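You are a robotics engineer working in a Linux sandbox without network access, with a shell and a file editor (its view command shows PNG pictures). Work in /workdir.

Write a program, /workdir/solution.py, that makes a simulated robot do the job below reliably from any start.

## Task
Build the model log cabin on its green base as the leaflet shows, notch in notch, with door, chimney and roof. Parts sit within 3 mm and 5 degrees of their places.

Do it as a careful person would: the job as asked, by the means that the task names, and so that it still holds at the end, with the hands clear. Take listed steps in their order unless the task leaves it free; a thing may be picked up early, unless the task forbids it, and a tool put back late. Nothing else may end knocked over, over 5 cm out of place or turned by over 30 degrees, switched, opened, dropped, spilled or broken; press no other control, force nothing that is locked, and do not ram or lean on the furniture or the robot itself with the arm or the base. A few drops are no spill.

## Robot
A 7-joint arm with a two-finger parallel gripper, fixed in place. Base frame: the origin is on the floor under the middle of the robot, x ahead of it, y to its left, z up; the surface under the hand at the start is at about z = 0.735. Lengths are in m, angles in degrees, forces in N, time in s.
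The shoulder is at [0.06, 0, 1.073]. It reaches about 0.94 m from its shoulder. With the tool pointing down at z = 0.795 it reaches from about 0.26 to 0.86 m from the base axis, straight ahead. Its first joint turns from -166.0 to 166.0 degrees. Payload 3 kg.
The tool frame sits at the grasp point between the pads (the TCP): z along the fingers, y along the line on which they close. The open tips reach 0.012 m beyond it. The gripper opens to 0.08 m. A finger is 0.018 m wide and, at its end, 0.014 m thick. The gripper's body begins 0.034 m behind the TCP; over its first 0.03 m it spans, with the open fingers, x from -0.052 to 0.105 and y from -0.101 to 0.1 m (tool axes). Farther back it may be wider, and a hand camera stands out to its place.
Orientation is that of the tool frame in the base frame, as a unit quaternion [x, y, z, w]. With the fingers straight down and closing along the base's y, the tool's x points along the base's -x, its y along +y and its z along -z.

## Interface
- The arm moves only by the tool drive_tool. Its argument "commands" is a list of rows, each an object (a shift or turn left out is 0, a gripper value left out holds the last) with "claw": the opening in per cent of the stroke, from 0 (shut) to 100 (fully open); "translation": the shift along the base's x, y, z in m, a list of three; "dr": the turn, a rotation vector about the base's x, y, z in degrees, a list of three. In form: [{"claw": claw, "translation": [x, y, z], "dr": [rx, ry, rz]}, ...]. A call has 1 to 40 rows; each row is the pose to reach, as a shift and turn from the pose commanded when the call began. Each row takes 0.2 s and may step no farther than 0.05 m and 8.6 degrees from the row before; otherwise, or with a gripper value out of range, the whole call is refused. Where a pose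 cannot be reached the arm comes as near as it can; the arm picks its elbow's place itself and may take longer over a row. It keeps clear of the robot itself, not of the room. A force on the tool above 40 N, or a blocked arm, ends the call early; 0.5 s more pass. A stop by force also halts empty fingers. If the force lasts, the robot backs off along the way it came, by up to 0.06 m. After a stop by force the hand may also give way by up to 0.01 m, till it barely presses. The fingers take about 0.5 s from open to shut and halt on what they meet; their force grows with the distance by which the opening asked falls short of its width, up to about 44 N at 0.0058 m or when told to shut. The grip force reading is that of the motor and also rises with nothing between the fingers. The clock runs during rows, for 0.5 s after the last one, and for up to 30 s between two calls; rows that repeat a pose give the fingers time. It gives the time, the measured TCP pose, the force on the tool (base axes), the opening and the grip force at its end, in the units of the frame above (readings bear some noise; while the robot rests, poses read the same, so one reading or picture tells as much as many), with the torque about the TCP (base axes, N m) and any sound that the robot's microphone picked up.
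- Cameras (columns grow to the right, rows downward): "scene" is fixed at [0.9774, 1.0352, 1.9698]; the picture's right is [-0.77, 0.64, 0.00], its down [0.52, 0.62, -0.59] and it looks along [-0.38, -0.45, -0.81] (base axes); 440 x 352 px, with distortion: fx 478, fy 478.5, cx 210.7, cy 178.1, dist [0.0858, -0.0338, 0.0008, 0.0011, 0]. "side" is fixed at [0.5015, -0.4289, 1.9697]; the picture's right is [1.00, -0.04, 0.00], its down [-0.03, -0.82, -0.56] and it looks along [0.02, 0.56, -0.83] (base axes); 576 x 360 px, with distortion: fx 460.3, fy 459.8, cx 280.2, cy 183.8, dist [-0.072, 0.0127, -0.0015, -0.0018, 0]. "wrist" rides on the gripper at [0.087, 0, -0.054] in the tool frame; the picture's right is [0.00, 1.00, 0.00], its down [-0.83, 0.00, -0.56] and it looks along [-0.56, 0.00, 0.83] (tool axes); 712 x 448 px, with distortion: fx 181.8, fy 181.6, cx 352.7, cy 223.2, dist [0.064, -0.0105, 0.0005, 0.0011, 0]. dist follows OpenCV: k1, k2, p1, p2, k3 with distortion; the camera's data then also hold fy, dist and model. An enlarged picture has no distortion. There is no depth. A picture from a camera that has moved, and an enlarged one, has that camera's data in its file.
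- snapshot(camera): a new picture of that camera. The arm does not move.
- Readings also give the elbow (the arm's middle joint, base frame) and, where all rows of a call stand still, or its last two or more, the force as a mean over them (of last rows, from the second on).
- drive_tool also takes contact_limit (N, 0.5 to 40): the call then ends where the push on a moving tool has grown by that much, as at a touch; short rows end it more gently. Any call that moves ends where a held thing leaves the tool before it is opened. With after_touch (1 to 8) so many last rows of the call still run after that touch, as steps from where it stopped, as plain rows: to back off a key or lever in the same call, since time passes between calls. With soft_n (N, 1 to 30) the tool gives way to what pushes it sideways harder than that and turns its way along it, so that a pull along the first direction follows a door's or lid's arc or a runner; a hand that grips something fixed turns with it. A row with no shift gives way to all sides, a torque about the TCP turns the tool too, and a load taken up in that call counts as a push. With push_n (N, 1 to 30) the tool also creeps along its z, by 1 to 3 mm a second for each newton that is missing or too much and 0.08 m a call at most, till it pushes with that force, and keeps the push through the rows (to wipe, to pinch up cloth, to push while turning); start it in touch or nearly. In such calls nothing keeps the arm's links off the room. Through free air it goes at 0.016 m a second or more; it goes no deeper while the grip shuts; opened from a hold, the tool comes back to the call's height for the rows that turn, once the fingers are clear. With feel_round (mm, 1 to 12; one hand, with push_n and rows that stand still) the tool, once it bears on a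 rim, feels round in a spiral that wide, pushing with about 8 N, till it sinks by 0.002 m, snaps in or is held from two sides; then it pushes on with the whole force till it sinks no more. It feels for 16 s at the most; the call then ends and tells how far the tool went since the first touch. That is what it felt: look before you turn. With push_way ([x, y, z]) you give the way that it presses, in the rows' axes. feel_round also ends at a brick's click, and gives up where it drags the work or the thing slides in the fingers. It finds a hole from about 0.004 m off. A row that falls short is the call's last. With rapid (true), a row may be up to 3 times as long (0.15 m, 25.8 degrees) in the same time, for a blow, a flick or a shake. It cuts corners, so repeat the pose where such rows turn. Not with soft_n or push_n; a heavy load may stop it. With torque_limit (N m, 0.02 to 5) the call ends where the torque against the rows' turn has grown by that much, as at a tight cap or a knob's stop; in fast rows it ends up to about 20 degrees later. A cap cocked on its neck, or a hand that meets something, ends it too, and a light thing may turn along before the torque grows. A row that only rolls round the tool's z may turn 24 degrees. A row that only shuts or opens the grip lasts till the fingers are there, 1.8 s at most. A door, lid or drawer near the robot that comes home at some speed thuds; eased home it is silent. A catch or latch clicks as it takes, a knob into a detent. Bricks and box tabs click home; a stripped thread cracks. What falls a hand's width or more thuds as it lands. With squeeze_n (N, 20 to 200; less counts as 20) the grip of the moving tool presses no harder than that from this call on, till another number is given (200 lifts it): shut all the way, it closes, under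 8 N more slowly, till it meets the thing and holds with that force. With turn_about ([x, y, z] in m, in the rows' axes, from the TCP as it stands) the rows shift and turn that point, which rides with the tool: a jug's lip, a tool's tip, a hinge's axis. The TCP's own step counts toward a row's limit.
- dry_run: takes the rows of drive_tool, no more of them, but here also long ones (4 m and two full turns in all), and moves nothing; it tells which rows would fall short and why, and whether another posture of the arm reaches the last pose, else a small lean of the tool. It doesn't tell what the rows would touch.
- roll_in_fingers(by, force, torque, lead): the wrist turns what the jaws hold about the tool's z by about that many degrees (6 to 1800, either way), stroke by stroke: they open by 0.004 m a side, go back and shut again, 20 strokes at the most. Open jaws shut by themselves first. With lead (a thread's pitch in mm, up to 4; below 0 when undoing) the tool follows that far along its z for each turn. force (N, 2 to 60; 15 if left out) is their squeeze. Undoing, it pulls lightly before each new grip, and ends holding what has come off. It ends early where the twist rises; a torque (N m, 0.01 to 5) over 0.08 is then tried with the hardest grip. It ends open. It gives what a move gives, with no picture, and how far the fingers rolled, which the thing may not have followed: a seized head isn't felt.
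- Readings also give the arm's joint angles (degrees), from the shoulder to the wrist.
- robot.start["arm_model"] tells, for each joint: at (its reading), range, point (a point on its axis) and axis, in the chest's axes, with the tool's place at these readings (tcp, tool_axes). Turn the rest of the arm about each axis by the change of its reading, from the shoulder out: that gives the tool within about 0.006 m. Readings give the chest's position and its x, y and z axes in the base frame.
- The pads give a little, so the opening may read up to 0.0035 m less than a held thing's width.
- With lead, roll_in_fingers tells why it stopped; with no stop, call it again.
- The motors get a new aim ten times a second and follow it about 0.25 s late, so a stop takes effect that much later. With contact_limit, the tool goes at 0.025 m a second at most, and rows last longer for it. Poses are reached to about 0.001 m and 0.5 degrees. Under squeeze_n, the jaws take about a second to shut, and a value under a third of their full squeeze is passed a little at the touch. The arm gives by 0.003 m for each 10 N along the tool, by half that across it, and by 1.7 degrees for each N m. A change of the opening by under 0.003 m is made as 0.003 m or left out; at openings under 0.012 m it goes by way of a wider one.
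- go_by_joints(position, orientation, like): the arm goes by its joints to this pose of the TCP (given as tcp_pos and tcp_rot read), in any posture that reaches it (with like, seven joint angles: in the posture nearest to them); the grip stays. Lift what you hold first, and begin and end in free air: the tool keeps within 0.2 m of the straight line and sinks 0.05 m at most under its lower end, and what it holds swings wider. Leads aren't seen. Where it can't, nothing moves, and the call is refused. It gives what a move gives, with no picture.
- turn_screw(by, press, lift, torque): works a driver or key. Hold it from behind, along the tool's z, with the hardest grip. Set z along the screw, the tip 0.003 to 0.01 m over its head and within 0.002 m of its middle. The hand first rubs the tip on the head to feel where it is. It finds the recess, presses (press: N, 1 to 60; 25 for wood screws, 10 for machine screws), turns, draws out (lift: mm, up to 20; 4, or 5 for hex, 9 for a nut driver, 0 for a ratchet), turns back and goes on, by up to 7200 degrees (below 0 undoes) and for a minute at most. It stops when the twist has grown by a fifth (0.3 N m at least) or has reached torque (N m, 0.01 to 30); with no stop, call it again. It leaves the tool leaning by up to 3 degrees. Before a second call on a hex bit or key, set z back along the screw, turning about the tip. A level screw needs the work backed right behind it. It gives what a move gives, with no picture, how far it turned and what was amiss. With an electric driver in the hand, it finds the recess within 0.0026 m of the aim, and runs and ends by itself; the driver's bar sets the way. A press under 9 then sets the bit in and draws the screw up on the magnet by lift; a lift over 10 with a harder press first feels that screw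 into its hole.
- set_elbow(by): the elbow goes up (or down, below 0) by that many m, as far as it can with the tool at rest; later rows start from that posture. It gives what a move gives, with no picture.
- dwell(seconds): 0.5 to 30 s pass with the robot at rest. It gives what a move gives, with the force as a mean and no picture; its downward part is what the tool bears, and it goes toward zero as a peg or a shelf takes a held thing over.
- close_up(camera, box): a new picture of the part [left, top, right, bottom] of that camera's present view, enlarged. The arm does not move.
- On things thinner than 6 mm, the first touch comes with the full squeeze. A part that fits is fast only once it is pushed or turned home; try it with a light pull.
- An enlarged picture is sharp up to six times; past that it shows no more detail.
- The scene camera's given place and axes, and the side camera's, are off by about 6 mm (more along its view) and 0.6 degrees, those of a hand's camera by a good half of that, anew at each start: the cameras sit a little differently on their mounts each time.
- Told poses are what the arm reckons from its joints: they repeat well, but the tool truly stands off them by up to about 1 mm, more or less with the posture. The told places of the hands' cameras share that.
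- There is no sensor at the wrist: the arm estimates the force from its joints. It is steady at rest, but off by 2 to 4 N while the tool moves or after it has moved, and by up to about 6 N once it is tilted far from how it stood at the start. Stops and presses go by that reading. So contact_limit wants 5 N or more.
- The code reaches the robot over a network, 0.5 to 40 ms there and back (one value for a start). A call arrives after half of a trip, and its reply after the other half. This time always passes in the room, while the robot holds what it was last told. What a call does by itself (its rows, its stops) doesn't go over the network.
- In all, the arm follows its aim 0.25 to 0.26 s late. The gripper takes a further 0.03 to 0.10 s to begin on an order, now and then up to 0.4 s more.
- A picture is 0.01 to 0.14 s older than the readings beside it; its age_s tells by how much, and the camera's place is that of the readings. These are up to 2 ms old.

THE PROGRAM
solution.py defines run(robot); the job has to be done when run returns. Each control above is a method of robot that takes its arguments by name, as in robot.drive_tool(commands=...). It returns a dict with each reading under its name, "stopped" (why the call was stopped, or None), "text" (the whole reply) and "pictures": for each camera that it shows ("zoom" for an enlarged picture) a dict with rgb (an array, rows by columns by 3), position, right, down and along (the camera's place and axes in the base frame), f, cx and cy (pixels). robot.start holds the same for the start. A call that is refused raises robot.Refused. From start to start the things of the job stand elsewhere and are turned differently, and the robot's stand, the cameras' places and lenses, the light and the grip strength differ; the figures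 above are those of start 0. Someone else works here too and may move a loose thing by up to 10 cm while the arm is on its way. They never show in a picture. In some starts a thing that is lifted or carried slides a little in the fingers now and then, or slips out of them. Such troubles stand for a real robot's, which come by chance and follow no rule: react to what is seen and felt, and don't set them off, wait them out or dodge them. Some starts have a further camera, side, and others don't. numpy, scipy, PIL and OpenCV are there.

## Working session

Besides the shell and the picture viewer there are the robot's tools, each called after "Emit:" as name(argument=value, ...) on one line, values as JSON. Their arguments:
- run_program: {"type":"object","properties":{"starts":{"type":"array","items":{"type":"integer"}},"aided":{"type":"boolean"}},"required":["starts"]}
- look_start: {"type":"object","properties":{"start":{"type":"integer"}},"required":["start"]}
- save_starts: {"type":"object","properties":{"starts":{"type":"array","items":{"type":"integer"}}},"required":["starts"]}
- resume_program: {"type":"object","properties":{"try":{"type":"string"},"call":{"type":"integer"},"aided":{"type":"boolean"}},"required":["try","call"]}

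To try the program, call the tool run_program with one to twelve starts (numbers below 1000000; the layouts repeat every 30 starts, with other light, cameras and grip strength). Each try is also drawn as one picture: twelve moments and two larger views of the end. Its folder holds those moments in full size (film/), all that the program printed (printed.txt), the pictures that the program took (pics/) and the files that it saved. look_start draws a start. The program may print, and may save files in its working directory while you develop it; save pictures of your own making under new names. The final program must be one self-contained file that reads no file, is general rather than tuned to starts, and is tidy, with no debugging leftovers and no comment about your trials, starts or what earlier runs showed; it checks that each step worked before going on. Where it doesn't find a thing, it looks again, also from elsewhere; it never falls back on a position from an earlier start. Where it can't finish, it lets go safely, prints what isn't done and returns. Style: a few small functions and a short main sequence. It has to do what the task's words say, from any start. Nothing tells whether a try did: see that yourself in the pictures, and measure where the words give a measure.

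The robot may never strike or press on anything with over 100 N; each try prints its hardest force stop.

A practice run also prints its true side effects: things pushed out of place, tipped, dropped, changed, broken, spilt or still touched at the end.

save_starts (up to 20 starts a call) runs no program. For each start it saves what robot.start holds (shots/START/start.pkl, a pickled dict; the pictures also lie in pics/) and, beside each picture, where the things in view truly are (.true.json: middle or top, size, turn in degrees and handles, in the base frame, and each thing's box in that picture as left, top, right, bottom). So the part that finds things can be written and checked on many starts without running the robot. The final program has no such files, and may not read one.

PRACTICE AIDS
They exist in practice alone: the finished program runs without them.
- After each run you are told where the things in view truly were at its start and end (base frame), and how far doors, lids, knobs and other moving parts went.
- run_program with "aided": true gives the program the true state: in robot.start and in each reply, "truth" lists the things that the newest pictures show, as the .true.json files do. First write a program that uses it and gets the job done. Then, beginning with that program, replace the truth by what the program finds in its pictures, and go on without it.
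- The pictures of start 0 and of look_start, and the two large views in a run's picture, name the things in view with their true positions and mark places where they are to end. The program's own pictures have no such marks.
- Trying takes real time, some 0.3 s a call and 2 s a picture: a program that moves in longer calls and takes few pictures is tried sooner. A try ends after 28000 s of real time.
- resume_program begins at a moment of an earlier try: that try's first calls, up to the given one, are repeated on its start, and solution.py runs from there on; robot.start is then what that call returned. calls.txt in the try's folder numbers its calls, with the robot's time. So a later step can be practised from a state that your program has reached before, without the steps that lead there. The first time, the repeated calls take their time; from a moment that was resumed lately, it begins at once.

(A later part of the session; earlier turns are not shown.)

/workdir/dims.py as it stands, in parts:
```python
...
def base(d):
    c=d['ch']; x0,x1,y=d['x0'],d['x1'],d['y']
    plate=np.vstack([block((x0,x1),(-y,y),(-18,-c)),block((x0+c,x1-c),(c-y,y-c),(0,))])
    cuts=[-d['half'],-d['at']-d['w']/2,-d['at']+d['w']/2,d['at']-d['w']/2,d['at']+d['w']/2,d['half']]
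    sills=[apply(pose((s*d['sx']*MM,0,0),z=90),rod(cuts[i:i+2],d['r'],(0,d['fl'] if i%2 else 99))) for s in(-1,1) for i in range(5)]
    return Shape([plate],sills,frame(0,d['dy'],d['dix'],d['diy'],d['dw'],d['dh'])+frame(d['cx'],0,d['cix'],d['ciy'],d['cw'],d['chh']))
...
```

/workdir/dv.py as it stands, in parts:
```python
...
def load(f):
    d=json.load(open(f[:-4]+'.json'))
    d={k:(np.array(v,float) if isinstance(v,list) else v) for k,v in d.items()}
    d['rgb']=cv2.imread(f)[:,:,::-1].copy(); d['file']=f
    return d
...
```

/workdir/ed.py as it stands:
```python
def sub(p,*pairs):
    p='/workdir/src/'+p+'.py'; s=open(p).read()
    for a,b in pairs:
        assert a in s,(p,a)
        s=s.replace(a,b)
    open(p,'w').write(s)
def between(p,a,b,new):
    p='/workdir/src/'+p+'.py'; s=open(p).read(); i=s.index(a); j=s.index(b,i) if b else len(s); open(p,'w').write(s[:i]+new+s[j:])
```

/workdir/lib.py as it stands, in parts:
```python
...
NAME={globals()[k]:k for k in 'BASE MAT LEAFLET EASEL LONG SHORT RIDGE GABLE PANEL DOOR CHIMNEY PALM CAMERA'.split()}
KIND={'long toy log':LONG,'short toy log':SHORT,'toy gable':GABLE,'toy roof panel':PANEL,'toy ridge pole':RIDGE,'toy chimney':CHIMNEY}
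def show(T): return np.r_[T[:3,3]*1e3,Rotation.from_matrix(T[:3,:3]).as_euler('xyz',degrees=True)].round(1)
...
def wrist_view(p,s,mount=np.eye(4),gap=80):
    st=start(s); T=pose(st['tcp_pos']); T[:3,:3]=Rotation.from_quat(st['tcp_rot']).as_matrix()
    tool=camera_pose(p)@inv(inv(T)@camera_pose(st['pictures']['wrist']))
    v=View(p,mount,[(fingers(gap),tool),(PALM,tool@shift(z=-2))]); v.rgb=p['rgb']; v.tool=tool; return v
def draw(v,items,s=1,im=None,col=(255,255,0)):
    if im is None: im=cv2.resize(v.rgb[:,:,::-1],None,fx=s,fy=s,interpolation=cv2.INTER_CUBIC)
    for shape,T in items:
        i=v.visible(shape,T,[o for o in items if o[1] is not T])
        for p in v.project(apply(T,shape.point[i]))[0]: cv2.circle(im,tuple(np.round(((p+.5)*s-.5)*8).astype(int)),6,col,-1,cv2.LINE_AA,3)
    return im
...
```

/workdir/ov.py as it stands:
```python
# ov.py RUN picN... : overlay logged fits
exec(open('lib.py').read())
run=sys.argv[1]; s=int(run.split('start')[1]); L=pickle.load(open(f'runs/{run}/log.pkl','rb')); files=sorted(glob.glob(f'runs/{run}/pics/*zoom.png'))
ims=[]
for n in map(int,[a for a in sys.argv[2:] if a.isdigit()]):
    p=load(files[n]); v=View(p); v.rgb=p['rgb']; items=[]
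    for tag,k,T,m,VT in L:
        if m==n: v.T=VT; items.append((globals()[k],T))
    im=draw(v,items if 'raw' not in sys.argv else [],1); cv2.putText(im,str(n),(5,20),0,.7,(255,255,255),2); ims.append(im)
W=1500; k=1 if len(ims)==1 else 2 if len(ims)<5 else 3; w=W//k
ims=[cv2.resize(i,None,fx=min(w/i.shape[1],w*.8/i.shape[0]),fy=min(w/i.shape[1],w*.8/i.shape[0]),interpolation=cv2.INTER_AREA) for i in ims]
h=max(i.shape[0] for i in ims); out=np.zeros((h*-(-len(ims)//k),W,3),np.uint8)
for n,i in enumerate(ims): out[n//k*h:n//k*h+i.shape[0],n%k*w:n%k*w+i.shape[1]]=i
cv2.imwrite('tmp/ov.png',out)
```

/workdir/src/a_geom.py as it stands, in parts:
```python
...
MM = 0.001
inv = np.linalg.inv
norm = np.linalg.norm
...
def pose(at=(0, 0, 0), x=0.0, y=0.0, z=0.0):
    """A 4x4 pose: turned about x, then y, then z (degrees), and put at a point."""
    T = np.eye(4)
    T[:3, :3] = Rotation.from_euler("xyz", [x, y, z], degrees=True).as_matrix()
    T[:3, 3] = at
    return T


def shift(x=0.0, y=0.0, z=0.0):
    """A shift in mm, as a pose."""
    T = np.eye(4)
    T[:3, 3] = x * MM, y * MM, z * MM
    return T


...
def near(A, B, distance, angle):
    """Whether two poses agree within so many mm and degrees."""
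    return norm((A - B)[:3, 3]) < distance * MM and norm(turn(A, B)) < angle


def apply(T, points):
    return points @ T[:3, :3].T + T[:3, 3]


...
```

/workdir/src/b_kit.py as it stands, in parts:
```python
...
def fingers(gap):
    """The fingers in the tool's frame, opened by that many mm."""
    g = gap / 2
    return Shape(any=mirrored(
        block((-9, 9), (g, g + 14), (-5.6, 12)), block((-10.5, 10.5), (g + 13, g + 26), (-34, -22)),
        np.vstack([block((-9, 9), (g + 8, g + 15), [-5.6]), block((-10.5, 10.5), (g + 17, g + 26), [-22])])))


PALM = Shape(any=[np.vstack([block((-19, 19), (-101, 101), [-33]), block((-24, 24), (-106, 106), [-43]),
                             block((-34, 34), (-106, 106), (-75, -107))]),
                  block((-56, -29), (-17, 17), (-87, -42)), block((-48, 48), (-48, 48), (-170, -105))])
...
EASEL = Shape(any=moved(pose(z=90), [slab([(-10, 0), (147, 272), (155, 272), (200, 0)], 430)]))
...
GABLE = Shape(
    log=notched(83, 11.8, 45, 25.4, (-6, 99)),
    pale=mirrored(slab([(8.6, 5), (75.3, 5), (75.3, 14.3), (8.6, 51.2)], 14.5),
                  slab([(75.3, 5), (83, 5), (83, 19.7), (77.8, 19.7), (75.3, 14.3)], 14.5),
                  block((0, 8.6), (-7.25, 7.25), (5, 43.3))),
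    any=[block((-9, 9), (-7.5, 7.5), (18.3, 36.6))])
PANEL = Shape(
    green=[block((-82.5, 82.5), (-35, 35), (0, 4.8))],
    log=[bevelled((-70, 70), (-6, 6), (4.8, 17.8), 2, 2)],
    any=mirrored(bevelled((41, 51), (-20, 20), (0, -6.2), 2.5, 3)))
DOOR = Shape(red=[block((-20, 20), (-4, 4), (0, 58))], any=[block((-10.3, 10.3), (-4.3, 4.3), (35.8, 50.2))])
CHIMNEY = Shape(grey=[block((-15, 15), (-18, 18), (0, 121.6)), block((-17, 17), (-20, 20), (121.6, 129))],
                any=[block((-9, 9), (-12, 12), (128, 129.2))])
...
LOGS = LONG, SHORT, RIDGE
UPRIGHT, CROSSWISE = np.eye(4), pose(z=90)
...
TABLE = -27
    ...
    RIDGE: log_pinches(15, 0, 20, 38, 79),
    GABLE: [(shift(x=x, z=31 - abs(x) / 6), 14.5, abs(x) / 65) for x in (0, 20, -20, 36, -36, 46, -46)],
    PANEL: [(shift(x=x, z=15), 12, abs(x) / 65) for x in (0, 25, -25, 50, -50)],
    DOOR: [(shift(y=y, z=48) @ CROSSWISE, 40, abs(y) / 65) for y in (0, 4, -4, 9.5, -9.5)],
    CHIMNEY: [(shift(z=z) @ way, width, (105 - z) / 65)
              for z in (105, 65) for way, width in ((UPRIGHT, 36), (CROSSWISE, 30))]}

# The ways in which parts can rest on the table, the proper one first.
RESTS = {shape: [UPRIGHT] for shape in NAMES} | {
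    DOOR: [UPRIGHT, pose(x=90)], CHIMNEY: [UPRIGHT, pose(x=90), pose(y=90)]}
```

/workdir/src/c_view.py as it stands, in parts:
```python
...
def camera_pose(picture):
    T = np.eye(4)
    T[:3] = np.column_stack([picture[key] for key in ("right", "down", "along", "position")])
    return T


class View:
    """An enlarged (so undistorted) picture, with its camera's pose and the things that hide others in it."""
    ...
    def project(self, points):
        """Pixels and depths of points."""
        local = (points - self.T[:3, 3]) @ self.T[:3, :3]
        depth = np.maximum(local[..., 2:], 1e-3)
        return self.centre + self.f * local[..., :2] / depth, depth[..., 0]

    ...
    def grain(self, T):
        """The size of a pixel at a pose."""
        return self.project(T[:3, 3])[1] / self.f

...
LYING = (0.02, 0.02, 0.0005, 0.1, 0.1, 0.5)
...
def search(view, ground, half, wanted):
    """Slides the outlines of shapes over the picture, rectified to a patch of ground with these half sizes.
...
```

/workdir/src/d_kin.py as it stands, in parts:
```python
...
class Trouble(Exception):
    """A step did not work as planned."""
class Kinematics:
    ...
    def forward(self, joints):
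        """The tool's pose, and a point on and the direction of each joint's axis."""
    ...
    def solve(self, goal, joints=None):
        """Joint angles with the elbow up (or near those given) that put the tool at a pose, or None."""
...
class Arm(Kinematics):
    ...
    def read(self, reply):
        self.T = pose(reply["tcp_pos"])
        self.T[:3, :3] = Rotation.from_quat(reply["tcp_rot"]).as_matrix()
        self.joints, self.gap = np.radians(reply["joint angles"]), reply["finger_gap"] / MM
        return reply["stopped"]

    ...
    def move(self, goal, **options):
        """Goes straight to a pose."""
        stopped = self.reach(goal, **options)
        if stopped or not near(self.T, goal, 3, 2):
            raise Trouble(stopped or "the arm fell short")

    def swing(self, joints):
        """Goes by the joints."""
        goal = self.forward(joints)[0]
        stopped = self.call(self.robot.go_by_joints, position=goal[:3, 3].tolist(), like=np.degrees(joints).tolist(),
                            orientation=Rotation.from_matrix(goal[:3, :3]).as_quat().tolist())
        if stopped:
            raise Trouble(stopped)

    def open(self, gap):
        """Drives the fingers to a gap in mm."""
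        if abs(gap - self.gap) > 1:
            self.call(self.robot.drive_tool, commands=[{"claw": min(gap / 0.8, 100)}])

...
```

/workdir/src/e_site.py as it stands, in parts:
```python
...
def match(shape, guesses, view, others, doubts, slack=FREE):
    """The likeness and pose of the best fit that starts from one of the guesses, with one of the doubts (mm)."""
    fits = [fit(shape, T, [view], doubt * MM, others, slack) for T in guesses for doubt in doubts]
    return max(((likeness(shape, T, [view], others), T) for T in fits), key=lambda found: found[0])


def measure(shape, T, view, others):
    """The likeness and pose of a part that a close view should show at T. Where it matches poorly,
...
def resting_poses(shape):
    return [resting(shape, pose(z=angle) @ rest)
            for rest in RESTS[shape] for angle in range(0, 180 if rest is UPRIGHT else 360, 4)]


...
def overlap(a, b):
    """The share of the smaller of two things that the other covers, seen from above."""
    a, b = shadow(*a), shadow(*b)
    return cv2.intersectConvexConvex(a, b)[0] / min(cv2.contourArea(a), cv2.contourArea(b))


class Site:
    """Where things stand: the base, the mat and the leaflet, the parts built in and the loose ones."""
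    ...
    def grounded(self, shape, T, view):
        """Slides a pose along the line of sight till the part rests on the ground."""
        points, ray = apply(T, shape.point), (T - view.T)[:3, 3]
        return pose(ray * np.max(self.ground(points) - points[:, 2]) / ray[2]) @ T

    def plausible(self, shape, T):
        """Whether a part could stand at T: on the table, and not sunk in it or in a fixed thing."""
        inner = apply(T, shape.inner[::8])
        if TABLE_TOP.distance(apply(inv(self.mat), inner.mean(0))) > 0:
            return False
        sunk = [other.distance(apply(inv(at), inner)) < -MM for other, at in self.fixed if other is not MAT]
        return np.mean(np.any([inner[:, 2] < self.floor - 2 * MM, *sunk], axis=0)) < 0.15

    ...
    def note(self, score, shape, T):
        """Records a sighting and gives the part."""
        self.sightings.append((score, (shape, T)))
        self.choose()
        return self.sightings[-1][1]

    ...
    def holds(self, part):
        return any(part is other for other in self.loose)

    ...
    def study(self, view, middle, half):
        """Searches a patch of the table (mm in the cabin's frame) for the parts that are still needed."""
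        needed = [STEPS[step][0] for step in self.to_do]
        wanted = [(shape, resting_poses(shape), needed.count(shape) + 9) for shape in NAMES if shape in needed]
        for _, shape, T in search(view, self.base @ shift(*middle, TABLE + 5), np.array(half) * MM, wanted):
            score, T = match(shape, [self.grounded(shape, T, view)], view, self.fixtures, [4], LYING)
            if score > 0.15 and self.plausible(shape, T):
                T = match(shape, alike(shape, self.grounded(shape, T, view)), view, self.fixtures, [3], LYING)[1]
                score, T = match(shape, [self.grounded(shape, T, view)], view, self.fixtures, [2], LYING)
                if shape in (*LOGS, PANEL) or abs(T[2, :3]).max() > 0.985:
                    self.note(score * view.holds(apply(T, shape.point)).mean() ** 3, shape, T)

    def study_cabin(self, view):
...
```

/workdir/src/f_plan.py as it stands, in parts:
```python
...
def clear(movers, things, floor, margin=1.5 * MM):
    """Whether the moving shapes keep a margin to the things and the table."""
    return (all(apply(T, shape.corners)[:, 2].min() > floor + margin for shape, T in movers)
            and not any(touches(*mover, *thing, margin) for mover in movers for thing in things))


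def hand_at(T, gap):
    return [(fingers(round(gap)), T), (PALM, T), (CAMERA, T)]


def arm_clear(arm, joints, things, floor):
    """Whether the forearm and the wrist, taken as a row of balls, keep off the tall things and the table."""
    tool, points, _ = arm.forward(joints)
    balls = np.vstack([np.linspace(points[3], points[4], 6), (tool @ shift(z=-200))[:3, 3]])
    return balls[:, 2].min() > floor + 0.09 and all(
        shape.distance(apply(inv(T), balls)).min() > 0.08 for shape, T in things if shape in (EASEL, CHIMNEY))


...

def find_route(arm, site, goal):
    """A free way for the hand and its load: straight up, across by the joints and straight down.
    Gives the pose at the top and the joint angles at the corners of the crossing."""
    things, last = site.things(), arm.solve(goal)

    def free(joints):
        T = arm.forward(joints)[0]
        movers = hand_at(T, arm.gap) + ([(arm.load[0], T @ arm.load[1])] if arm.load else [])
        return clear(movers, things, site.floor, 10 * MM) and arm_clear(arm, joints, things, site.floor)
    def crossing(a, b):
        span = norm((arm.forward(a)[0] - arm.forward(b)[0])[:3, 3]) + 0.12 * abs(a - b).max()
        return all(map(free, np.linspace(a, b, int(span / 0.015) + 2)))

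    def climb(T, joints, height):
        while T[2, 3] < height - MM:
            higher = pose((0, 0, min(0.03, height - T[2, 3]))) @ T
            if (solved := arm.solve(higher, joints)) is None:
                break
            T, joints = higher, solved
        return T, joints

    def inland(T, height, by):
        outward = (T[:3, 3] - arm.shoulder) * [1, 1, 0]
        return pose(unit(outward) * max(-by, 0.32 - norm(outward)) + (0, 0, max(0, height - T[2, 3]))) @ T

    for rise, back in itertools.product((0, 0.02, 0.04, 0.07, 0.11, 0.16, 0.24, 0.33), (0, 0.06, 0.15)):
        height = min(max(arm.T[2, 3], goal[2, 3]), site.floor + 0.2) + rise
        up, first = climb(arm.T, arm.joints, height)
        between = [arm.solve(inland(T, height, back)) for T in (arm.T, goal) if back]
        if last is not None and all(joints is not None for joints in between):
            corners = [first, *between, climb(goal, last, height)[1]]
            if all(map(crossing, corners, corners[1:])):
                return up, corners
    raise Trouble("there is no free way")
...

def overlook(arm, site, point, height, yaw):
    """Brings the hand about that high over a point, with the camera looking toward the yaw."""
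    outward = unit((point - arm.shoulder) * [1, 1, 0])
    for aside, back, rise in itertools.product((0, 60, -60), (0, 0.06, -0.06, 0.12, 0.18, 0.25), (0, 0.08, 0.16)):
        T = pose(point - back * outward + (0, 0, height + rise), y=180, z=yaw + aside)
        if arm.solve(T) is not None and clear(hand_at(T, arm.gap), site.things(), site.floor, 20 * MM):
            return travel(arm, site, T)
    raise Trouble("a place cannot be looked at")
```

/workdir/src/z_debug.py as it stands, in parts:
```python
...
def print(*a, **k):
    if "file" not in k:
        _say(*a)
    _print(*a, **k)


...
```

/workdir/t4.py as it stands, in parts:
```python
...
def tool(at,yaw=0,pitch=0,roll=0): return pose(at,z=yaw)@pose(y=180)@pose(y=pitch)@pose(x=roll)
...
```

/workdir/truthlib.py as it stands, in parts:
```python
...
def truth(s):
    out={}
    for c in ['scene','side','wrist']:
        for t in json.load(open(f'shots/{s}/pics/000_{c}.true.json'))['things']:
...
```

View /workdir/tmp/ov.png

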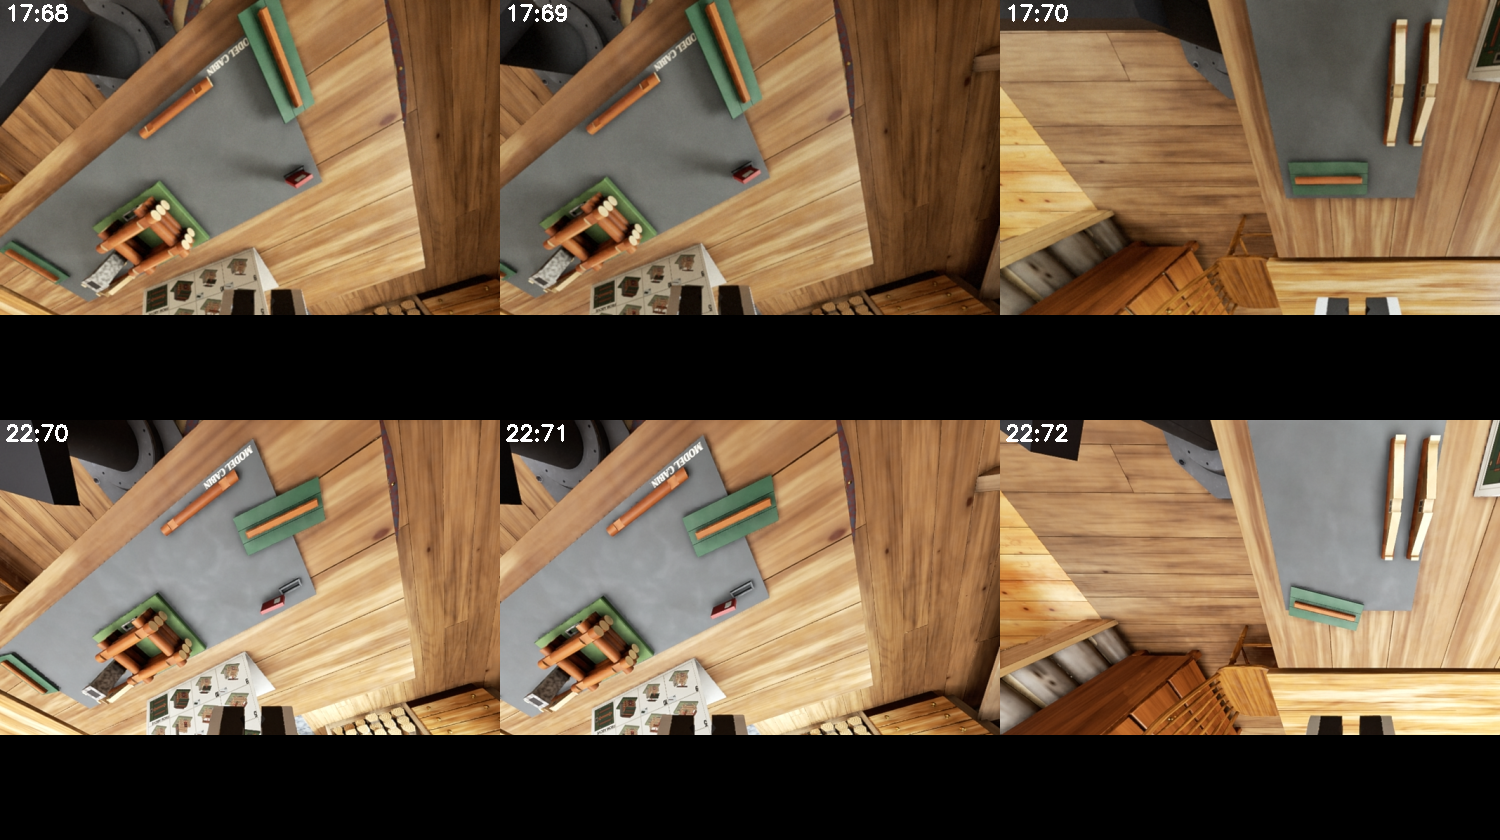

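```bash
cd /workdir && cat >> lib.py <<'E'

def snapsite(run,k=-1):
    sn=pickle.load(open(f'/workdir/runs/{run}/snaps.pkl','rb'))[k]
    S=Site(sn['base']); S.fixtures=[(globals()[n],T) for n,T in sn['fixtures']]; S.built=tuple(range(sn['built']))
    for sc,n,T in sn['loose']: S.note(sc,globals()[n],T)
    return S,sn
def zoomview(run,n,sn,gap=8):
    p=load(sorted(glob.glob(f'/workdir/runs/{run}/pics/*zoom.png'))[n])
    v=View(p,sn['mount']); v.rgb=p['rgb']; v.tool=camera_pose(p)@inv(sn['eye']); v.screens=[(fingers(gap),v.tool),(PALM,v.tool@shift(z=-2))]
    return v
E
cat > t34.py <<'E'
exec(open('lib.py').read())
ims=[]
for run,ns in (('028_start17',(68,69)),('028_start22',(70,71))):
    S,sn=snapsite(run)
    for n in ns:
        v=zoomview(run,n,sn); print(run,n,v.rgb.shape,round(v.grain(S.base@shift(-380,52,0))/MM,2),show(inv(S.base)@v.T)[:3])
        items=[]
        for sc,sh,T in search(v,S.base@shift(-380,52,TABLE+5),np.array((150,150))*MM,[(DOOR,resting_poses(DOOR),10)]):
            s1,T1=match(sh,[S.grounded(sh,T,v)],v,S.fixtures,[4],LYING)
            s2,T2=measure(sh,T1,v,S.fixtures)
            print('  ',round(sc,2),show(inv(S.base)@T),round(s1,2),show(inv(S.base)@T1),S.plausible(sh,T1),round(s2,2),show(inv(S.base)@T2))
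            items.append((s2,T2))
        T=max(items,key=lambda x:x[0])[1] if items else S.base@shift(-380,52,-18)
        im=draw(v,[(DOOR,T)],4); c=(v.project(apply(S.base,np.array([-.38,.052,0])))[0]*4).astype(int); ims.append(im[c[1]-190:c[1]+190,c[0]-190:c[0]+190])
cv2.imwrite('tmp/ov.png',np.hstack(ims))
E
python t34.py
```

```text
028_start17 68 (449, 712, 3) 1.54 [-379.9 -112.3  422.1]
   0.41 [-390.    54.5  -22.     0.     0.     8. ] 0.49 [-375.2   53.   -16.8   -1.4  -12.6    5.5] True 0.6 [-373.5   50.5  -11.3   -0.7  -16.4    0.1]
   0.09 [-435.  -88.  -22.    0.    0.   84.] 0.1 [-437.3  -77.   -26.7    7.1   -0.7   86.3] True 0.19 [-441.8  -84.9  -59.2    7.6   -0.8   88.4]
   0.07 [-422.5   54.5  -22.     0.     0.    76. ] 0.11 [-431.9   63.   -18.2    5.8    0.9   89.7] True 0.14 [-422.9   71.4   -7.4    7.3  -23.2   87.3]
028_start17 69 (449, 712, 3) 1.54 [-380.  -112.6  421.9]
   0.39 [-390.    54.5  -22.     0.     0.     8. ] 0.47 [-373.2   53.4  -16.    -1.2  -14.8    5.7] True 0.58 [-373.1   51.3  -13.5   -0.8  -17.1   -0. ]
   0.09 [-435.  -88.  -22.    0.    0.   88.] 0.09 [-437.8  -81.2  -27.5    6.4    3.    96.5] True 0.17 [-446.9  -85.9  -27.6    9.1    7.8   91.7]
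   0.07 [-422.5   54.5  -22.     0.     0.    76. ] 0.11 [-432.    62.3  -17.9    6.     1.    90. ] True 0.13 [-424.8   45.8  -24.4    6.4    9.8   91.1]
028_start22 70 (449, 712, 3) 1.58 [-382.2 -110.   414.8]
   0.25 [-335.    59.5  -22.     0.     0.     0. ] 0.2 [-331.2   46.1  -17.5   -9.8    4.1   -6.1] True 0.68 [-326.8   80.1  -14.2   24.4   10.2   -0. ]
   0.11 [-380.    34.5  -22.     0.     0.     0. ] 0.11 [-380.5   33.7  -18.     0.2   -0.8   -1.4] True 0.19 [-373.3   50.3  -31.9   19.7  -14.8   -8.1]
   0.11 [-372.5  -85.5  -22.     0.     0.   172. ] 0.1 [-354.6  -88.9  -16.9   -0.7    5.4  169.4] True 0.18 [-367.3  -93.8  -34.5   -1.3   -7.5  171. ]
   0.11 [-455.   -75.5  -22.     0.     0.   172. ] 0.12 [-454.8  -73.5  -27.1   -2.     2.7  174.1] True 0.15 [-426.5  -77.1   29.2   -5.8   21.4  169.6]
   0.08 [-422.5   54.5  -22.     0.     0.    76. ] 0.11 [-431.2   56.1  -18.1    5.4    1.3   90.1] True 0.14 [-424.    56.2  -21.8    6.    -0.5   90.3]
   0.08 [-430.  -78.  -22.    0.    0.  172.] 0.1 [-424.5  -77.7  -18.4   -1.9   -1.4  171.7] True 0.18 [-424.8  -85.3  -45.2   -1.6   14.9  171.2]
   0.06 [-507.5  -95.5  -22.     0.     0.   172. ] 0.09 [-509.9 -103.1  -27.4    0.1   -1.2  170.3] True 0.17 [-524.2  -92.5  -23.9   -1.8  -15.6  179.7]
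   0.06 [-445.   -40.5  -22.     0.     0.   172. ] 0.14 [-443.6  -34.5  -17.5   -8.    -2.8  173. ] True 0.18 [-452.2  -33.2  -18.5   -8.2   -8.   173.8]
   0.06 [-422.5  -30.5  -22.     0.     0.    76. ] 0.1 [-431.4  -29.1  -17.8    5.6   -0.1   90. ] True 0.18 [-431.2  -20.6  -14.8    6.    -9.    88.1]
   0.06 [-422.5   19.5  -22.     0.     0.   112. ] 0.08 [-423.5   21.4  -17.7    5.9   -0.2   89.8] True 0.16 [-422.9   33.3  -11.     6.6  -17.9   87.5]
028_start22 71 (449, 712, 3) 1.51 [-382.3 -110.1  414.8]
   0.24 [-335.    59.5  -22.     0.     0.     0. ] 0.27 [-340.1   56.   -18.    -1.3    2.1   -5.2] True 0.47 [-328.4   84.9  -26.1   22.8    0.7   -8.7]
   0.11 [-370.   -85.5  -22.     0.     0.   172. ] 0.08 [-360.   -88.5  -17.6    0.2    0.8  171.1] True 0.18 [-368.5  -85.5   13.    -3.3    4.   171.9]
   0.11 [-455.   -75.5  -22.     0.     0.   172. ] 0.12 [-456.3  -73.6  -27.1   -2.     1.3  173.4] True 0.15 [-426.8  -77.6   37.2   -5.6   17.6  170.1]
   0.1 [-380.    34.5  -22.     0.     0.     0. ] 0.11 [-381.7   34.8  -18.1    1.5   -0.1    0.9] True 0.17 [-379.6   50.7  -15.9   20.1   -2.3    1.5]
   0.08 [-422.5   54.5  -22.     0.     0.    76. ] 0.11 [-431.8   63.2  -18.2    5.7    1.3   90.1] True 0.14 [-422.6   71.4   -6.9    6.5  -24.    88.1]
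   0.08 [-410.   -80.5  -22.     0.     0.   172. ] 0.12 [-428.4  -77.1  -17.9   -2.4   -0.3  173.4] True 0.16 [-414.7  -86.3  -39.    -2.4    8.3  172.6]
   0.06 [-507.5  -93.   -22.     0.     0.   176. ] 0.02 [-511.3  -95.3  -27.1   -4.8   -1.1  168.9] True 0.15 [-523.2  -94.5  -19.8    0.1  -15.3  176.4]
   0.06 [-425.   17.  -22.    0.    0.  104.] 0.12 [-431.    15.9  -17.9    5.2   -1.5   90.1] True 0.17 [-430.6   29.4  -10.4    6.2  -17.6   87.6]
   0.06 [-422.5  -30.5  -22.     0.     0.    76. ] 0.1 [-431.3  -29.1  -17.8    5.4   -0.1   89.7] True 0.17 [-431.3  -20.   -15.3    6.    -9.1   89.2]
```

View /workdir/tmp/ov.png

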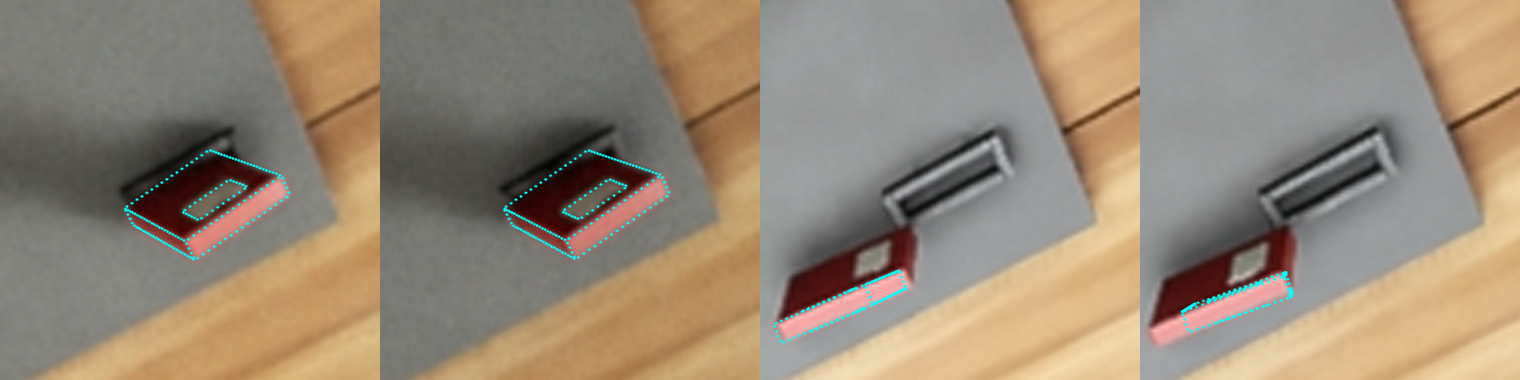

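```bash
cd /workdir && python - <<'E'
from ed import *
sub('b_kit',
('''    GABLE: [(shift(x=x, z=31 - abs(x) / 6), 14.5, abs(x) / 65) for x in (0, 20, -20, 36, -36, 46, -46)],
''','''    GABLE: [(shift(x=x, z=31 - abs(x) / 6), 14.5, abs(x) / 65) for x in (0, 20, -20, 36, -36, 46, -46)]
    + [(shift(x=x * side, z=top / 2 - 5.9) @ pose(x=90), top + 11.8, 1 + x / 130)
       for x, top in ((8.6, 51.2), (78, 19.7)) for side in (1, -1)],
'''),
('''abs(y) / 65) for y in (0, 4, -4, 9.5, -9.5)],
''','''abs(y) / 65) for y in (0, 4, -4, 9.5, -9.5)]
    + [(shift(x=x, z=48), 8, 1) for x in (10, -10)],
'''),
('''the proper one first.''','''the best to set them down in first.'''),
('''    DOOR: [UPRIGHT, pose(x=90)], CHIMNEY: [UPRIGHT, pose(x=90), pose(y=90)]}''',
'''    DOOR: [UPRIGHT, pose(x=90), pose(y=90)], CHIMNEY: [UPRIGHT, pose(x=90), pose(y=90)],
    GABLE: [pose(y=90), pose(x=96), UPRIGHT]}'''))
sub('e_site',('''                if shape in (*LOGS, PANEL) or abs(T[2, :3]).max() > 0.985:
                    self.note(score * view.holds(apply(T, shape.point)).mean() ** 3, shape, T)
''','''                self.note(score * view.holds(apply(T, shape.point)).mean() ** 3, shape, T)
'''))
sub('f_plan',('if shape in (EASEL, CHIMNEY))','if shape in (EASEL, CHIMNEY, GABLE))'))
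between('f_plan','def find_route','    def climb','''def crossing(arm, site, a, b, margin=10 * MM):
    """Whether the arm and its load keep clear of everything while the joints go from a to b."""
    def free(joints):
        T = arm.forward(joints)[0]
        movers = hand_at(T, arm.gap) + ([(arm.load[0], T @ arm.load[1])] if arm.load else [])
        return clear(movers, things, site.floor, margin) and arm_clear(arm, joints, things, site.floor)

    things, span = site.things(), norm((arm.forward(a)[0] - arm.forward(b)[0])[:3, 3]) + 0.12 * abs(a - b).max()
    return all(map(free, np.linspace(a, b, int(span / 0.015) + 2)))


def find_route(arm, site, goal):
    """A free way for the hand and its load: straight up, across by the joints and straight down.
    Gives the pose at the top and the joint angles at the stages of the crossing."""
''')
between('f_plan','    for rise, back in itertools.product((0, 0.02','def overlook','''    def stages(a, b):
        span = max(norm((arm.forward(a)[0] - arm.forward(b)[0])[:3, 3]), 0.25 * abs(a - b)[:6].max())
        return np.linspace(a, b, int(span / 0.25) + 2)[1:]

    last = arm.solve(goal)
    for rise, back in itertools.product((0, 0.02, 0.04, 0.07, 0.11, 0.16, 0.24, 0.33), (0, 0.06, 0.15)):
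        height = min(max(arm.T[2, 3], goal[2, 3]), site.floor + 0.2) + rise
        up, first = climb(arm.T, arm.joints, height)
        between = [arm.solve(inland(T, height, back)) for T in (arm.T, goal) if back]
        if last is not None and all(joints is not None for joints in between):
            legs = list(itertools.pairwise([first, *between, climb(goal, last, height)[1]]))
            if all(crossing(arm, site, *leg) for leg in legs):
                return up, np.vstack([stages(*leg) for leg in legs])
    raise Trouble("there is no free way")


def follow(arm, site, up, stages):
    """Follows a route. The arm picks its own posture, so each stage is checked from where the joints truly are.
    Gives whether it got through."""
    if not near(arm.T, up, 3, 1):
        arm.move(up)
    for joints in stages:
        if not crossing(arm, site, arm.joints, joints, 6 * MM):
            return False
        arm.swing(joints)
    return True


def travel(arm, site, goal):
    """Takes the hand to a pose by a free way."""
    if not near(arm.T, goal, 20, 8) and not any(follow(arm, site, *find_route(arm, site, goal)) for _ in range(5)):
        raise Trouble("the arm does not keep to its way")
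    if not near(arm.T, goal, 3, 1):
        arm.move(goal)


''')
E
python -c "import sys; print(sys.version)"; cat t11.py; cat t29.py; ls runs | tr '\n' ' '
```

```text
3.13.15 (main, Aug  5 2026, 12:25:43) [GCC 15.3.0]
exec(open('lib.py').read())
for run in sys.argv[1:]:
    s=int(run.split('start')[1]); F=sorted(glob.glob(f'runs/{run}/pics/*zoom.png'))
    if run[:3]=='010': P=[load(f) for f in F[1:7]]; m,B=np.load(f'tmp/mount_{s}.npy')
    else: P=[load(f) for f in F[2:8]]; n=pickle.load(open(f'runs/{run}/snaps.pkl','rb'))[0]; m,B=n['mount'],n['base']
    V=[wrist_view(p,s,m) for p in P]; t0=time.time()
    S=Site(B); find_fixtures(S,V)
    for v,xy in zip(V,[(-340,-140),(-340,110),(340,-140),(340,110),(0,-140)]): S.study(v,xy,(300,160))
    out=[f'== {s} {len(S.loose)} {len(S.sightings)} {time.time()-t0:.0f}s']
    for lk,part in S.sightings:
        if any(part is p for p in S.loose):
            sh,T=part; c=apply(T,sh.middle); tr=[np.array(t['centre']) for t in truth(s%30) if KIND.get(t['name']) is sh]
            e=(min([c-x for x in tr],key=norm)*1e3).round(1) if tr else [0]
            if norm(e)>3 or lk<.5 or sh in LOGS and abs(T[2,1])>.25: out.append(f" {NAME[sh]} {lk:.2f} {show(inv(B)@T)} {e}")
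    print('\n'.join(out))
    pickle.dump((B,[(NAME[a],b) for a,b in S.fixtures],[(NAME[a],b) for a,b in S.loose]),open(f'tmp/site_{s}.pkl','wb'))
exec(open('lib.py').read())
class R: pass
for s in map(int,sys.argv[1:]):
    S=truesite(s); B=S.base; r=R(); r.start=start(s); arm=Arm(r); out=[]; T0=time.time()
    lean=lambda T: round(np.degrees(np.arccos(-T[2,2])))
    for shape,seat in STEPS:
        for part in in_the_way(S,shape,seat):
            try:
                plan=choose_part(arm,S,[part],None); S.forget(lambda p:p is plan.part); arm.load=part[0],inv(plan.grip); arm.width=plan.width
                goal=choose_goal(arm,S,None); S.note(1,part[0],goal); out.append(f'room {len(S.built)} {NAME[part[0]]} {show(inv(B)@part[1])[:2]}') if part[0] is not RIDGE else 0
            except Trouble as e: out.append(f'!!! room {len(S.built)} {e} {show(inv(B)@part[1])}'); pickle.dump((B,[(NAME[a],b) for a,b in S.fixtures],[(NAME[a],b) for a,b in S.loose],S.built),open('tmp/dbg.pkl','wb'))
        if not S.parts(shape): S.built+=(len(S.built),); continue
        for n in range(6):
            t0=time.time()
            try: plan=choose_part(arm,S,S.parts(shape),seat)
            except Trouble as e:
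                bad=S.parts(shape)[0]; out.append(f'!!! {e} {show(inv(B)@bad[1])} r={norm((bad[1][:3,3]-arm.shoulder)[:2]):.3f}'); S.forget(lambda p:p is bad); break
            S.forget(lambda p:p is plan.part); arm.load=shape,inv(plan.grip); arm.gap=plan.width-.6; arm.width=plan.width
            try: goal=choose_goal(arm,S,seat)
            except Trouble as e: out.append(f'!!! {e}'); break
            direct=norm((goal-B@seat)[:3,3])<.02
            arm.T=shift(z=LIFT)@plan.tool; arm.joints=arm.solve(arm.T)
            try: up,c=find_route(arm,S,shift(z=25)@goal@plan.grip); route=''
            except Trouble as e: route='NO ROUTE'
            if not direct or route or plan.width==17.3 or plan.cost>3: out.append(f"{NAME[shape]} {show(inv(B)@plan.part[1])} lean {lean(plan.tool)} {lean(goal@plan.grip)} w{plan.width} c{plan.cost:.1f} {'' if direct else 'via mat'} {route} {time.time()-t0:.0f}s")
            if direct: break
            S.note(1,shape,S.grounded(shape,goal,type('V',(),{'T':shift(z=9999)@goal})))
        S.built+=(len(S.built),)
    print(f'== {s} {time.time()-T0:.0f}s',*out,sep='\n  ',flush=True)
003_start1 004_start3 005_start3 006_start3 007_start3 008_start3 009_start3 010_start0 010_start1 010_start10 010_start12 010_start16 010_start18 010_start22 010_start24 010_start26 010_start7 011_start0 012_start0 013_start0 014_start0 015_start0 016_start0 016_start16 017_start0 017_start1 017_start10 017_start12 018_start0 019_start0 020_start0 021_start0 022_start0 023_start0 024_start0 025_start0 026_start0 026_start1 026_start12 027_start12 028_start1 028_start10 028_start17 028_start22 028_start29 028_start7 029_start1 030_start1 031_start1 032_start29 033_start29 034_start29 035_start29 
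```

```bash
cd /workdir && cat > t11.py <<'E'
exec(open('lib.py').read())
for run in sys.argv[1:]:
    s=int(run.split('start')[1]); F=sorted(glob.glob(f'runs/{run}/pics/*zoom.png'))
    P=[load(f) for f in F[2:8]]; n=pickle.load(open(f'runs/{run}/snaps.pkl','rb'))[0]; m,B=n['mount'],n['base']
    V=[wrist_view(p,s,m) for p in P]; t0=time.time()
    S=Site(B); S.fixtures=[(globals()[k],T) for k,T in n['fixtures']]
    PP=[p for x,w in ((-340,280),(350,280),(0,170)) for p in (((x,-110),(w,145)),((x,120),(280,150)))]
    for v,p in zip(V,PP[:-1]): S.study(v,*p)
    out=[f'== {s} {len(S.loose)} {len(S.sightings)} {time.time()-t0:.0f}s']
    for lk,part in S.sightings:
        sh,T=part; c=apply(T,sh.middle); tr=[np.array(t['centre']) for t in truth(s%30) if KIND.get(t['name']) is sh]
        e=(min([c-x for x in tr],key=norm)*1e3).round(1) if tr else [0]
        if S.holds(part):
            if norm(e)>4 or lk<.5 or abs(T[2,2])<.95: out.append(f" {NAME[sh]} {lk:.2f} {show(inv(B)@T)} {e}")
        elif lk>.36 and all(overlap(part,o)<.35 for o in S.loose): out.append(f"   false {NAME[sh]} {lk:.2f} {show(inv(B)@T)}")
    print('\n'.join(out),flush=True)
E
(python t11.py 026_start0 026_start12 028_start1 028_start10 > tmp/a.txt &  python t11.py 028_start17 028_start22 028_start29 028_start7 > tmp/b.txt; wait); cat tmp/a.txt tmp/b.txt | sed 's/  */ /g'
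```

```text
== 0 17 224 27s
 SHORT 0.49 [253.9 -19.5 -4.7 11.8 1.1 0.5] [ 1.8 -1.3 1.8]
 false GABLE 0.43 [ 533. -113.6 3.9 10.7 -17.9 -3.9]
== 12 17 224 26s
 LONG 0.36 [-186.4 -217.9 -13. 3.2 -1.4 176.4] [ 12.9 -13.3 2.4]
 false GABLE 0.46 [-293.7 -204.5 62. -33.8 84.4 -35.3]
 false CHIMNEY 0.41 [-376.4 -179.6 -15.9 -4. -3.7 -0.2]
 false GABLE 0.36 [-57.8 -13.1 15.5 12.2 1.4 90.2]
 false CHIMNEY 0.42 [139.5 62.5 20.6 80.8 -17.2 0.8]
== 1 17 214 25s
 false CHIMNEY 0.39 [-336.4 -64.4 -2.1 27.1 83.4 -65.4]
 LONG 0.46 [-228.5 -18.8 -5.5 8.8 -0.6 -0.2] [-0.6 2.1 1.1]
 LONG 0.47 [-228.6 31.3 -5.6 14.1 -0.6 -0.7] [-0.2 1.6 1. ]
 LONG 0.46 [-228.7 81.7 -6. 12.6 -0.9 -0.7] [0.3 2.4 0.6]
 SHORT 0.46 [252.4 -18.9 -5.8 14. 0.1 0.1] [0.9 1.3 0.8]
 LONG 0.48 [ -68.3 -225.5 -14.8 -5.8 0.2 2.8] [-0.1 0.7 0.8]
== 10 17 187 26s
 LONG 0.43 [-229.3 -68.8 -4.6 14.7 -1.7 -0.4] [-0.7 1.4 1.7]
 GABLE 0.49 [-236.9 -119. -5.3 3. -2.2 -0.4] [-487.8 205. 1.6]
 CHIMNEY 0.33 [-247.9 -180.1 2.1 112. 87.6 -69. ] [0]
 LONG 0.47 [-228.5 -18.9 -5.1 12.9 -0.8 -0.4] [0.1 1.1 1.2]
 LONG 0.46 [-228.2 30.2 -5.8 10.3 -0.6 -0.2] [0.1 0.6 0.5]
 LONG 0.29 [-392.7 137.7 -7.6 6.3 7.1 18.9] [ -7.2 -11. 7.7]
 LONG 0.26 [ 609.5 -179.6 -7.9 -0.4 4.2 86.7] [ 549.8 -634.2 -1.6]
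 false GABLE 0.48 [252.1 83.6 -5.8 6.5 0.3 0.4]
== 17 17 197 26s
 LONG 0.46 [-230.1 30.9 -5. 17.8 -2.6 -1.4] [1.3 2.1 1.2]
 PANEL 0.67 [-436.3 -134.3 -13.4 -20.9 -0.6 89.2] [-0. 0.3 1.2]
 false CHIMNEY 0.51 [-384.1 -63.8 2.1 85.5 -9.6 1.3]
 false CHIMNEY 0.37 [-337.5 -65.7 -0.6 25.7 81.3 -64.3]
 LONG 0.47 [-228.3 80.3 -6.2 5.4 -0.3 -0. ] [ 0.7 0.4 -0. ]
 false GABLE 0.42 [ 533.7 -113. -1. 9.6 -12.1 -2.9]
 false CHIMNEY 0.41 [240.1 -45.4 2.7 86.2 -17.7 92.5]
== 22 17 192 25s
 LONG 0.37 [-328. 200. -13.8 9.5 -0.8 21. ] [-1.3 -4.8 1.4]
== 29 17 173 23s
 LONG 0.45 [-229. -69. -6. 13.5 -0.5 -0.2] [1.4 1.1 0.7]
 LONG 0.45 [-229.3 -19.2 -5.7 17.1 -0.8 -0.3] [1.2 1.3 1. ]
 LONG 0.42 [-229.8 30.6 -5.1 21.5 -1. -0.6] [1. 1.8 1.6]
 LONG 0.36 [-325.6 127.2 -7. 12. 6.8 8.1] [-7.4 -0.4 8.7]
== 7 17 201 29s
 LONG 0.47 [-229.3 -69.5 -4.8 7. -1.3 -0.5] [-0.7 1.3 1.3]
 LONG 0.42 [-290.6 155. -10. 2.8 3.2 47.6] [-0.6 -0.5 0.1]
 false GABLE 0.43 [ 57.1 -17.7 21.4 -11. -8.9 91.3]
 CHIMNEY 0.37 [134. 56.8 40.8 99.7 -16.8 0.6] [0]
```

```bash
cd /workdir && for r in 028_start7 028_start10; do echo $r; grep -i "chimney\|Trying\|setup" runs/$r/log.txt | sed 's/  */ /g' | cut -c1-140 | head -16; done; python ov.py 028_start7 2 3 4 5 6 7 raw
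```

```text
028_start7
c49 setup 0 [356.7 456.5 762.1 0. -0. -44.9] [ 0.1 -4.5 4.4 -0.2 0.2 0.3] 
c192 Trying again: the short log is not where it was
c306 sight chimney 0.68 [478.9 -22.1 -12.2 -10.1 89.2 0.1] pic73
c306 take chimney 3.47 [544.8 -10.3 -7.8 179.8 29.2 10.1] [ -3.5 0. 67. 180. -60. 0. ] 
c311 load chimney 0.33 [ 478.8 -21.8 30.2 -109.1 89.6 -99.2] [-0.4 -0.1 -1.1 -0.1 -0.9 0.5] pic74
c316 load chimney 0.75 [106.2 1.5 23.4 -0.9 -1.1 179.8] [-0.5 0. 0.8 -0.2 1.2 -0.7] pic75
c319 down chimney None [108.1 0.1 0.7 0.1 0. 179.9] [ 0.7 0.3 -0.1 -0. -0. 0.1] 
c322 seated chimney 0.74 [ 109.4 -1. 0.6 0.3 0.5 -179.9] [-1.3 0.9 1.2 0.3 0.5 0.1] pic76
c454 inspect10 321 0.59 chimney 0.79 [107.8 -1.3 0.8 -0.2 0. -0.1] [ 0.5 -0.9 1.2 -0.2 -0. 0.2] pic101
028_start10
c48 setup 0 [460. 427.8 762.3 0. -0. -45. ] [ 1. -0.7 -3.2 -0.3 -0. -0.1] 
c61 Trying again: the fingers have no room to set the long log down
c269 Trying again: stopped in row 3: the force on the tool changed by as much as was asked; the commanded pose now lies on the row's line, a
c296 Trying again: no long log can be gripped
c305 sight chimney 0.25 [80.6 -5.6 -3.5 20.5 8.9 -2.7] pic74
c305 Trying again: the chimney is not where it was
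c310 Trying again: no long log can be gripped
c315 Trying again: no long log can be gripped
c363 Trying again: no long log is in sight
c368 Trying again: no long log can be gripped
c373 Trying again: no long log can be gripped
c378 Trying again: no long log can be gripped
c383 Trying again: no long log can be gripped
c426 Trying again: no long log can be gripped
c431 Trying again: no long log can be gripped
c436 Trying again: no long log can be gripped
```

View /workdir/tmp/ov.png

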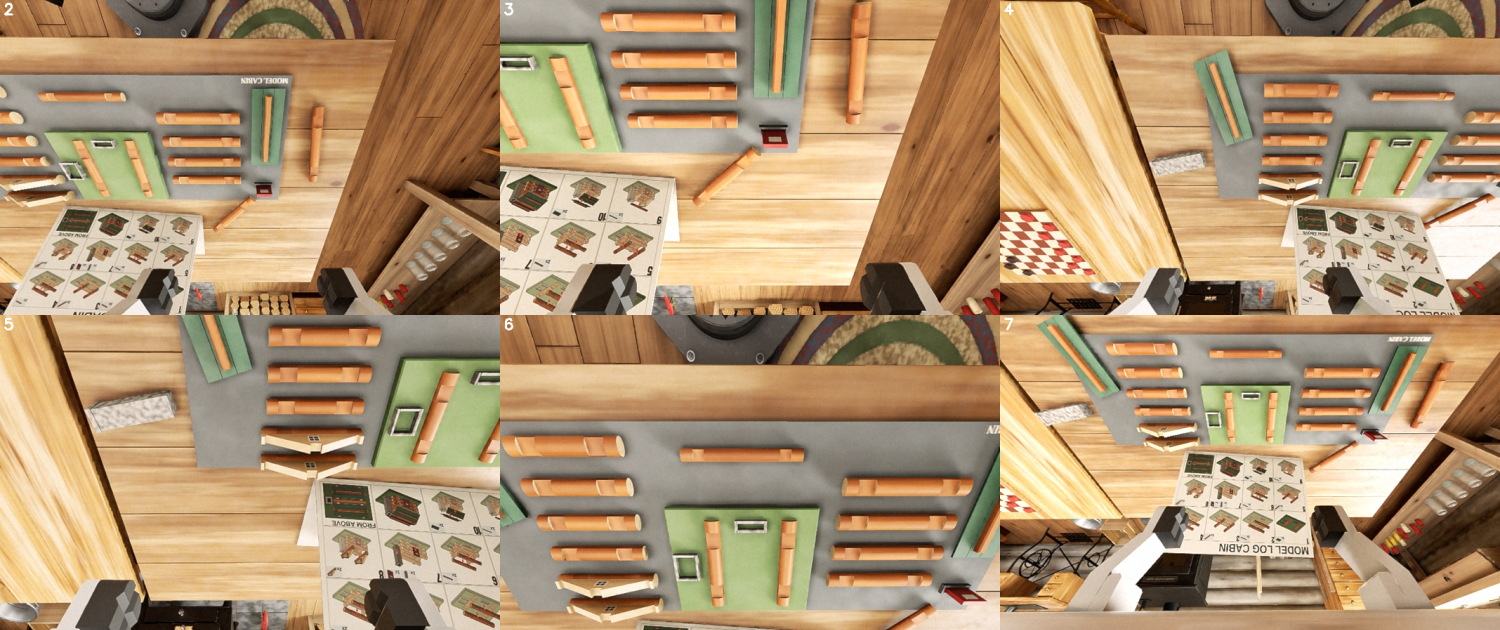

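```bash
cd /workdir && cat > t35.py <<'E'
exec(open('lib.py').read())
ims=[]
for run in sys.argv[1:]:
    s=int(run.split('start')[1]); F=sorted(glob.glob(f'runs/{run}/pics/*zoom.png'))
    n=pickle.load(open(f'runs/{run}/snaps.pkl','rb'))[0]; m,B=n['mount'],n['base']
    S=Site(B); S.fixtures=[(globals()[k],T) for k,T in n['fixtures']]
    for k,(mid,half) in ((4,((350,-110),(280,145))),(5,((350,120),(280,150)))):
        v=wrist_view(load(F[k]),s,m); items=[]
        for sc,sh,T in search(v,B@shift(*mid,TABLE+5),np.array(half)*MM,[(CHIMNEY,resting_poses(CHIMNEY),10)]):
            s1,T1=match(sh,[S.grounded(sh,T,v)],v,S.fixtures,[4],LYING)
            if (inv(B)@T)[0,3]>.4: print(run,k,round(sc,2),show(inv(B)@T),round(s1,2),show(inv(B)@T1),S.plausible(sh,T1)); items.append((sh,T1))
        im=draw(v,items[:1],2); c=(v.project(apply(B,np.array([.52,-.01,0])))[0]*2).astype(int); im=cv2.copyMakeBorder(im,300,300,300,300,0); ims.append(im[c[1]+110:c[1]+490,c[0]+110:c[0]+490])
cv2.imwrite('tmp/ov.png',np.hstack(ims))
E
python t35.py 028_start7 028_start10 | sed 's/  */ /g'
```

```text
028_start7 4 0.38 [593.2 -1.6 -5. 168. 90. 0. ] 0.53 [ 600.5 -5.9 8.3 -176.8 74.4 9.7] False
028_start7 4 0.25 [566.5 -11. -5. 172. 90. 0. ] 0.3 [ 575.5 -9.5 5.8 -171.5 84.4 18.3] True
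028_start7 5 0.4 [593.2 -1.6 -5. 168. 90. 0. ] 0.48 [ 600.2 -5.5 8.5 -175.9 74.2 10.6] False
028_start10 4 0.27 [ 504.9 -115.8 -2. 90. 0. -68. ] 0.26 [ 505.7 -116.1 6.3 93.9 -2.9 -69.9] True
028_start10 4 0.24 [452.5 -7.5 -22. 0. 0. 88. ] 0.25 [452.9 -2.2 -17.7 -4.6 -3.7 96.4] True
028_start10 4 0.2 [512.5 2.5 -22. 0. 0. 96. ] 0.12 [524.7 2.1 -26.7 -2.7 2.5 96.4] True
028_start10 5 0.37 [581.5 64. -5. 172. 90. 0. ] 0.49 [ 589.1 56.2 4.8 -173.1 77.2 6.1] False
028_start10 5 0.3 [496. 51. -5. -8. 90. 0.] 0.26 [502.7 51.7 -3.6 170.6 84. 179.7] True
028_start10 5 0.26 [452.5 -7.5 -22. 0. 0. 88. ] 0.23 [469. -2.9 -15.8 -12.2 -3. 90.5] True
028_start10 5 0.21 [512.5 2.5 -22. 0. 0. 96. ] 0.13 [508.6 2. -26.7 4.8 2.4 94.8] True
```

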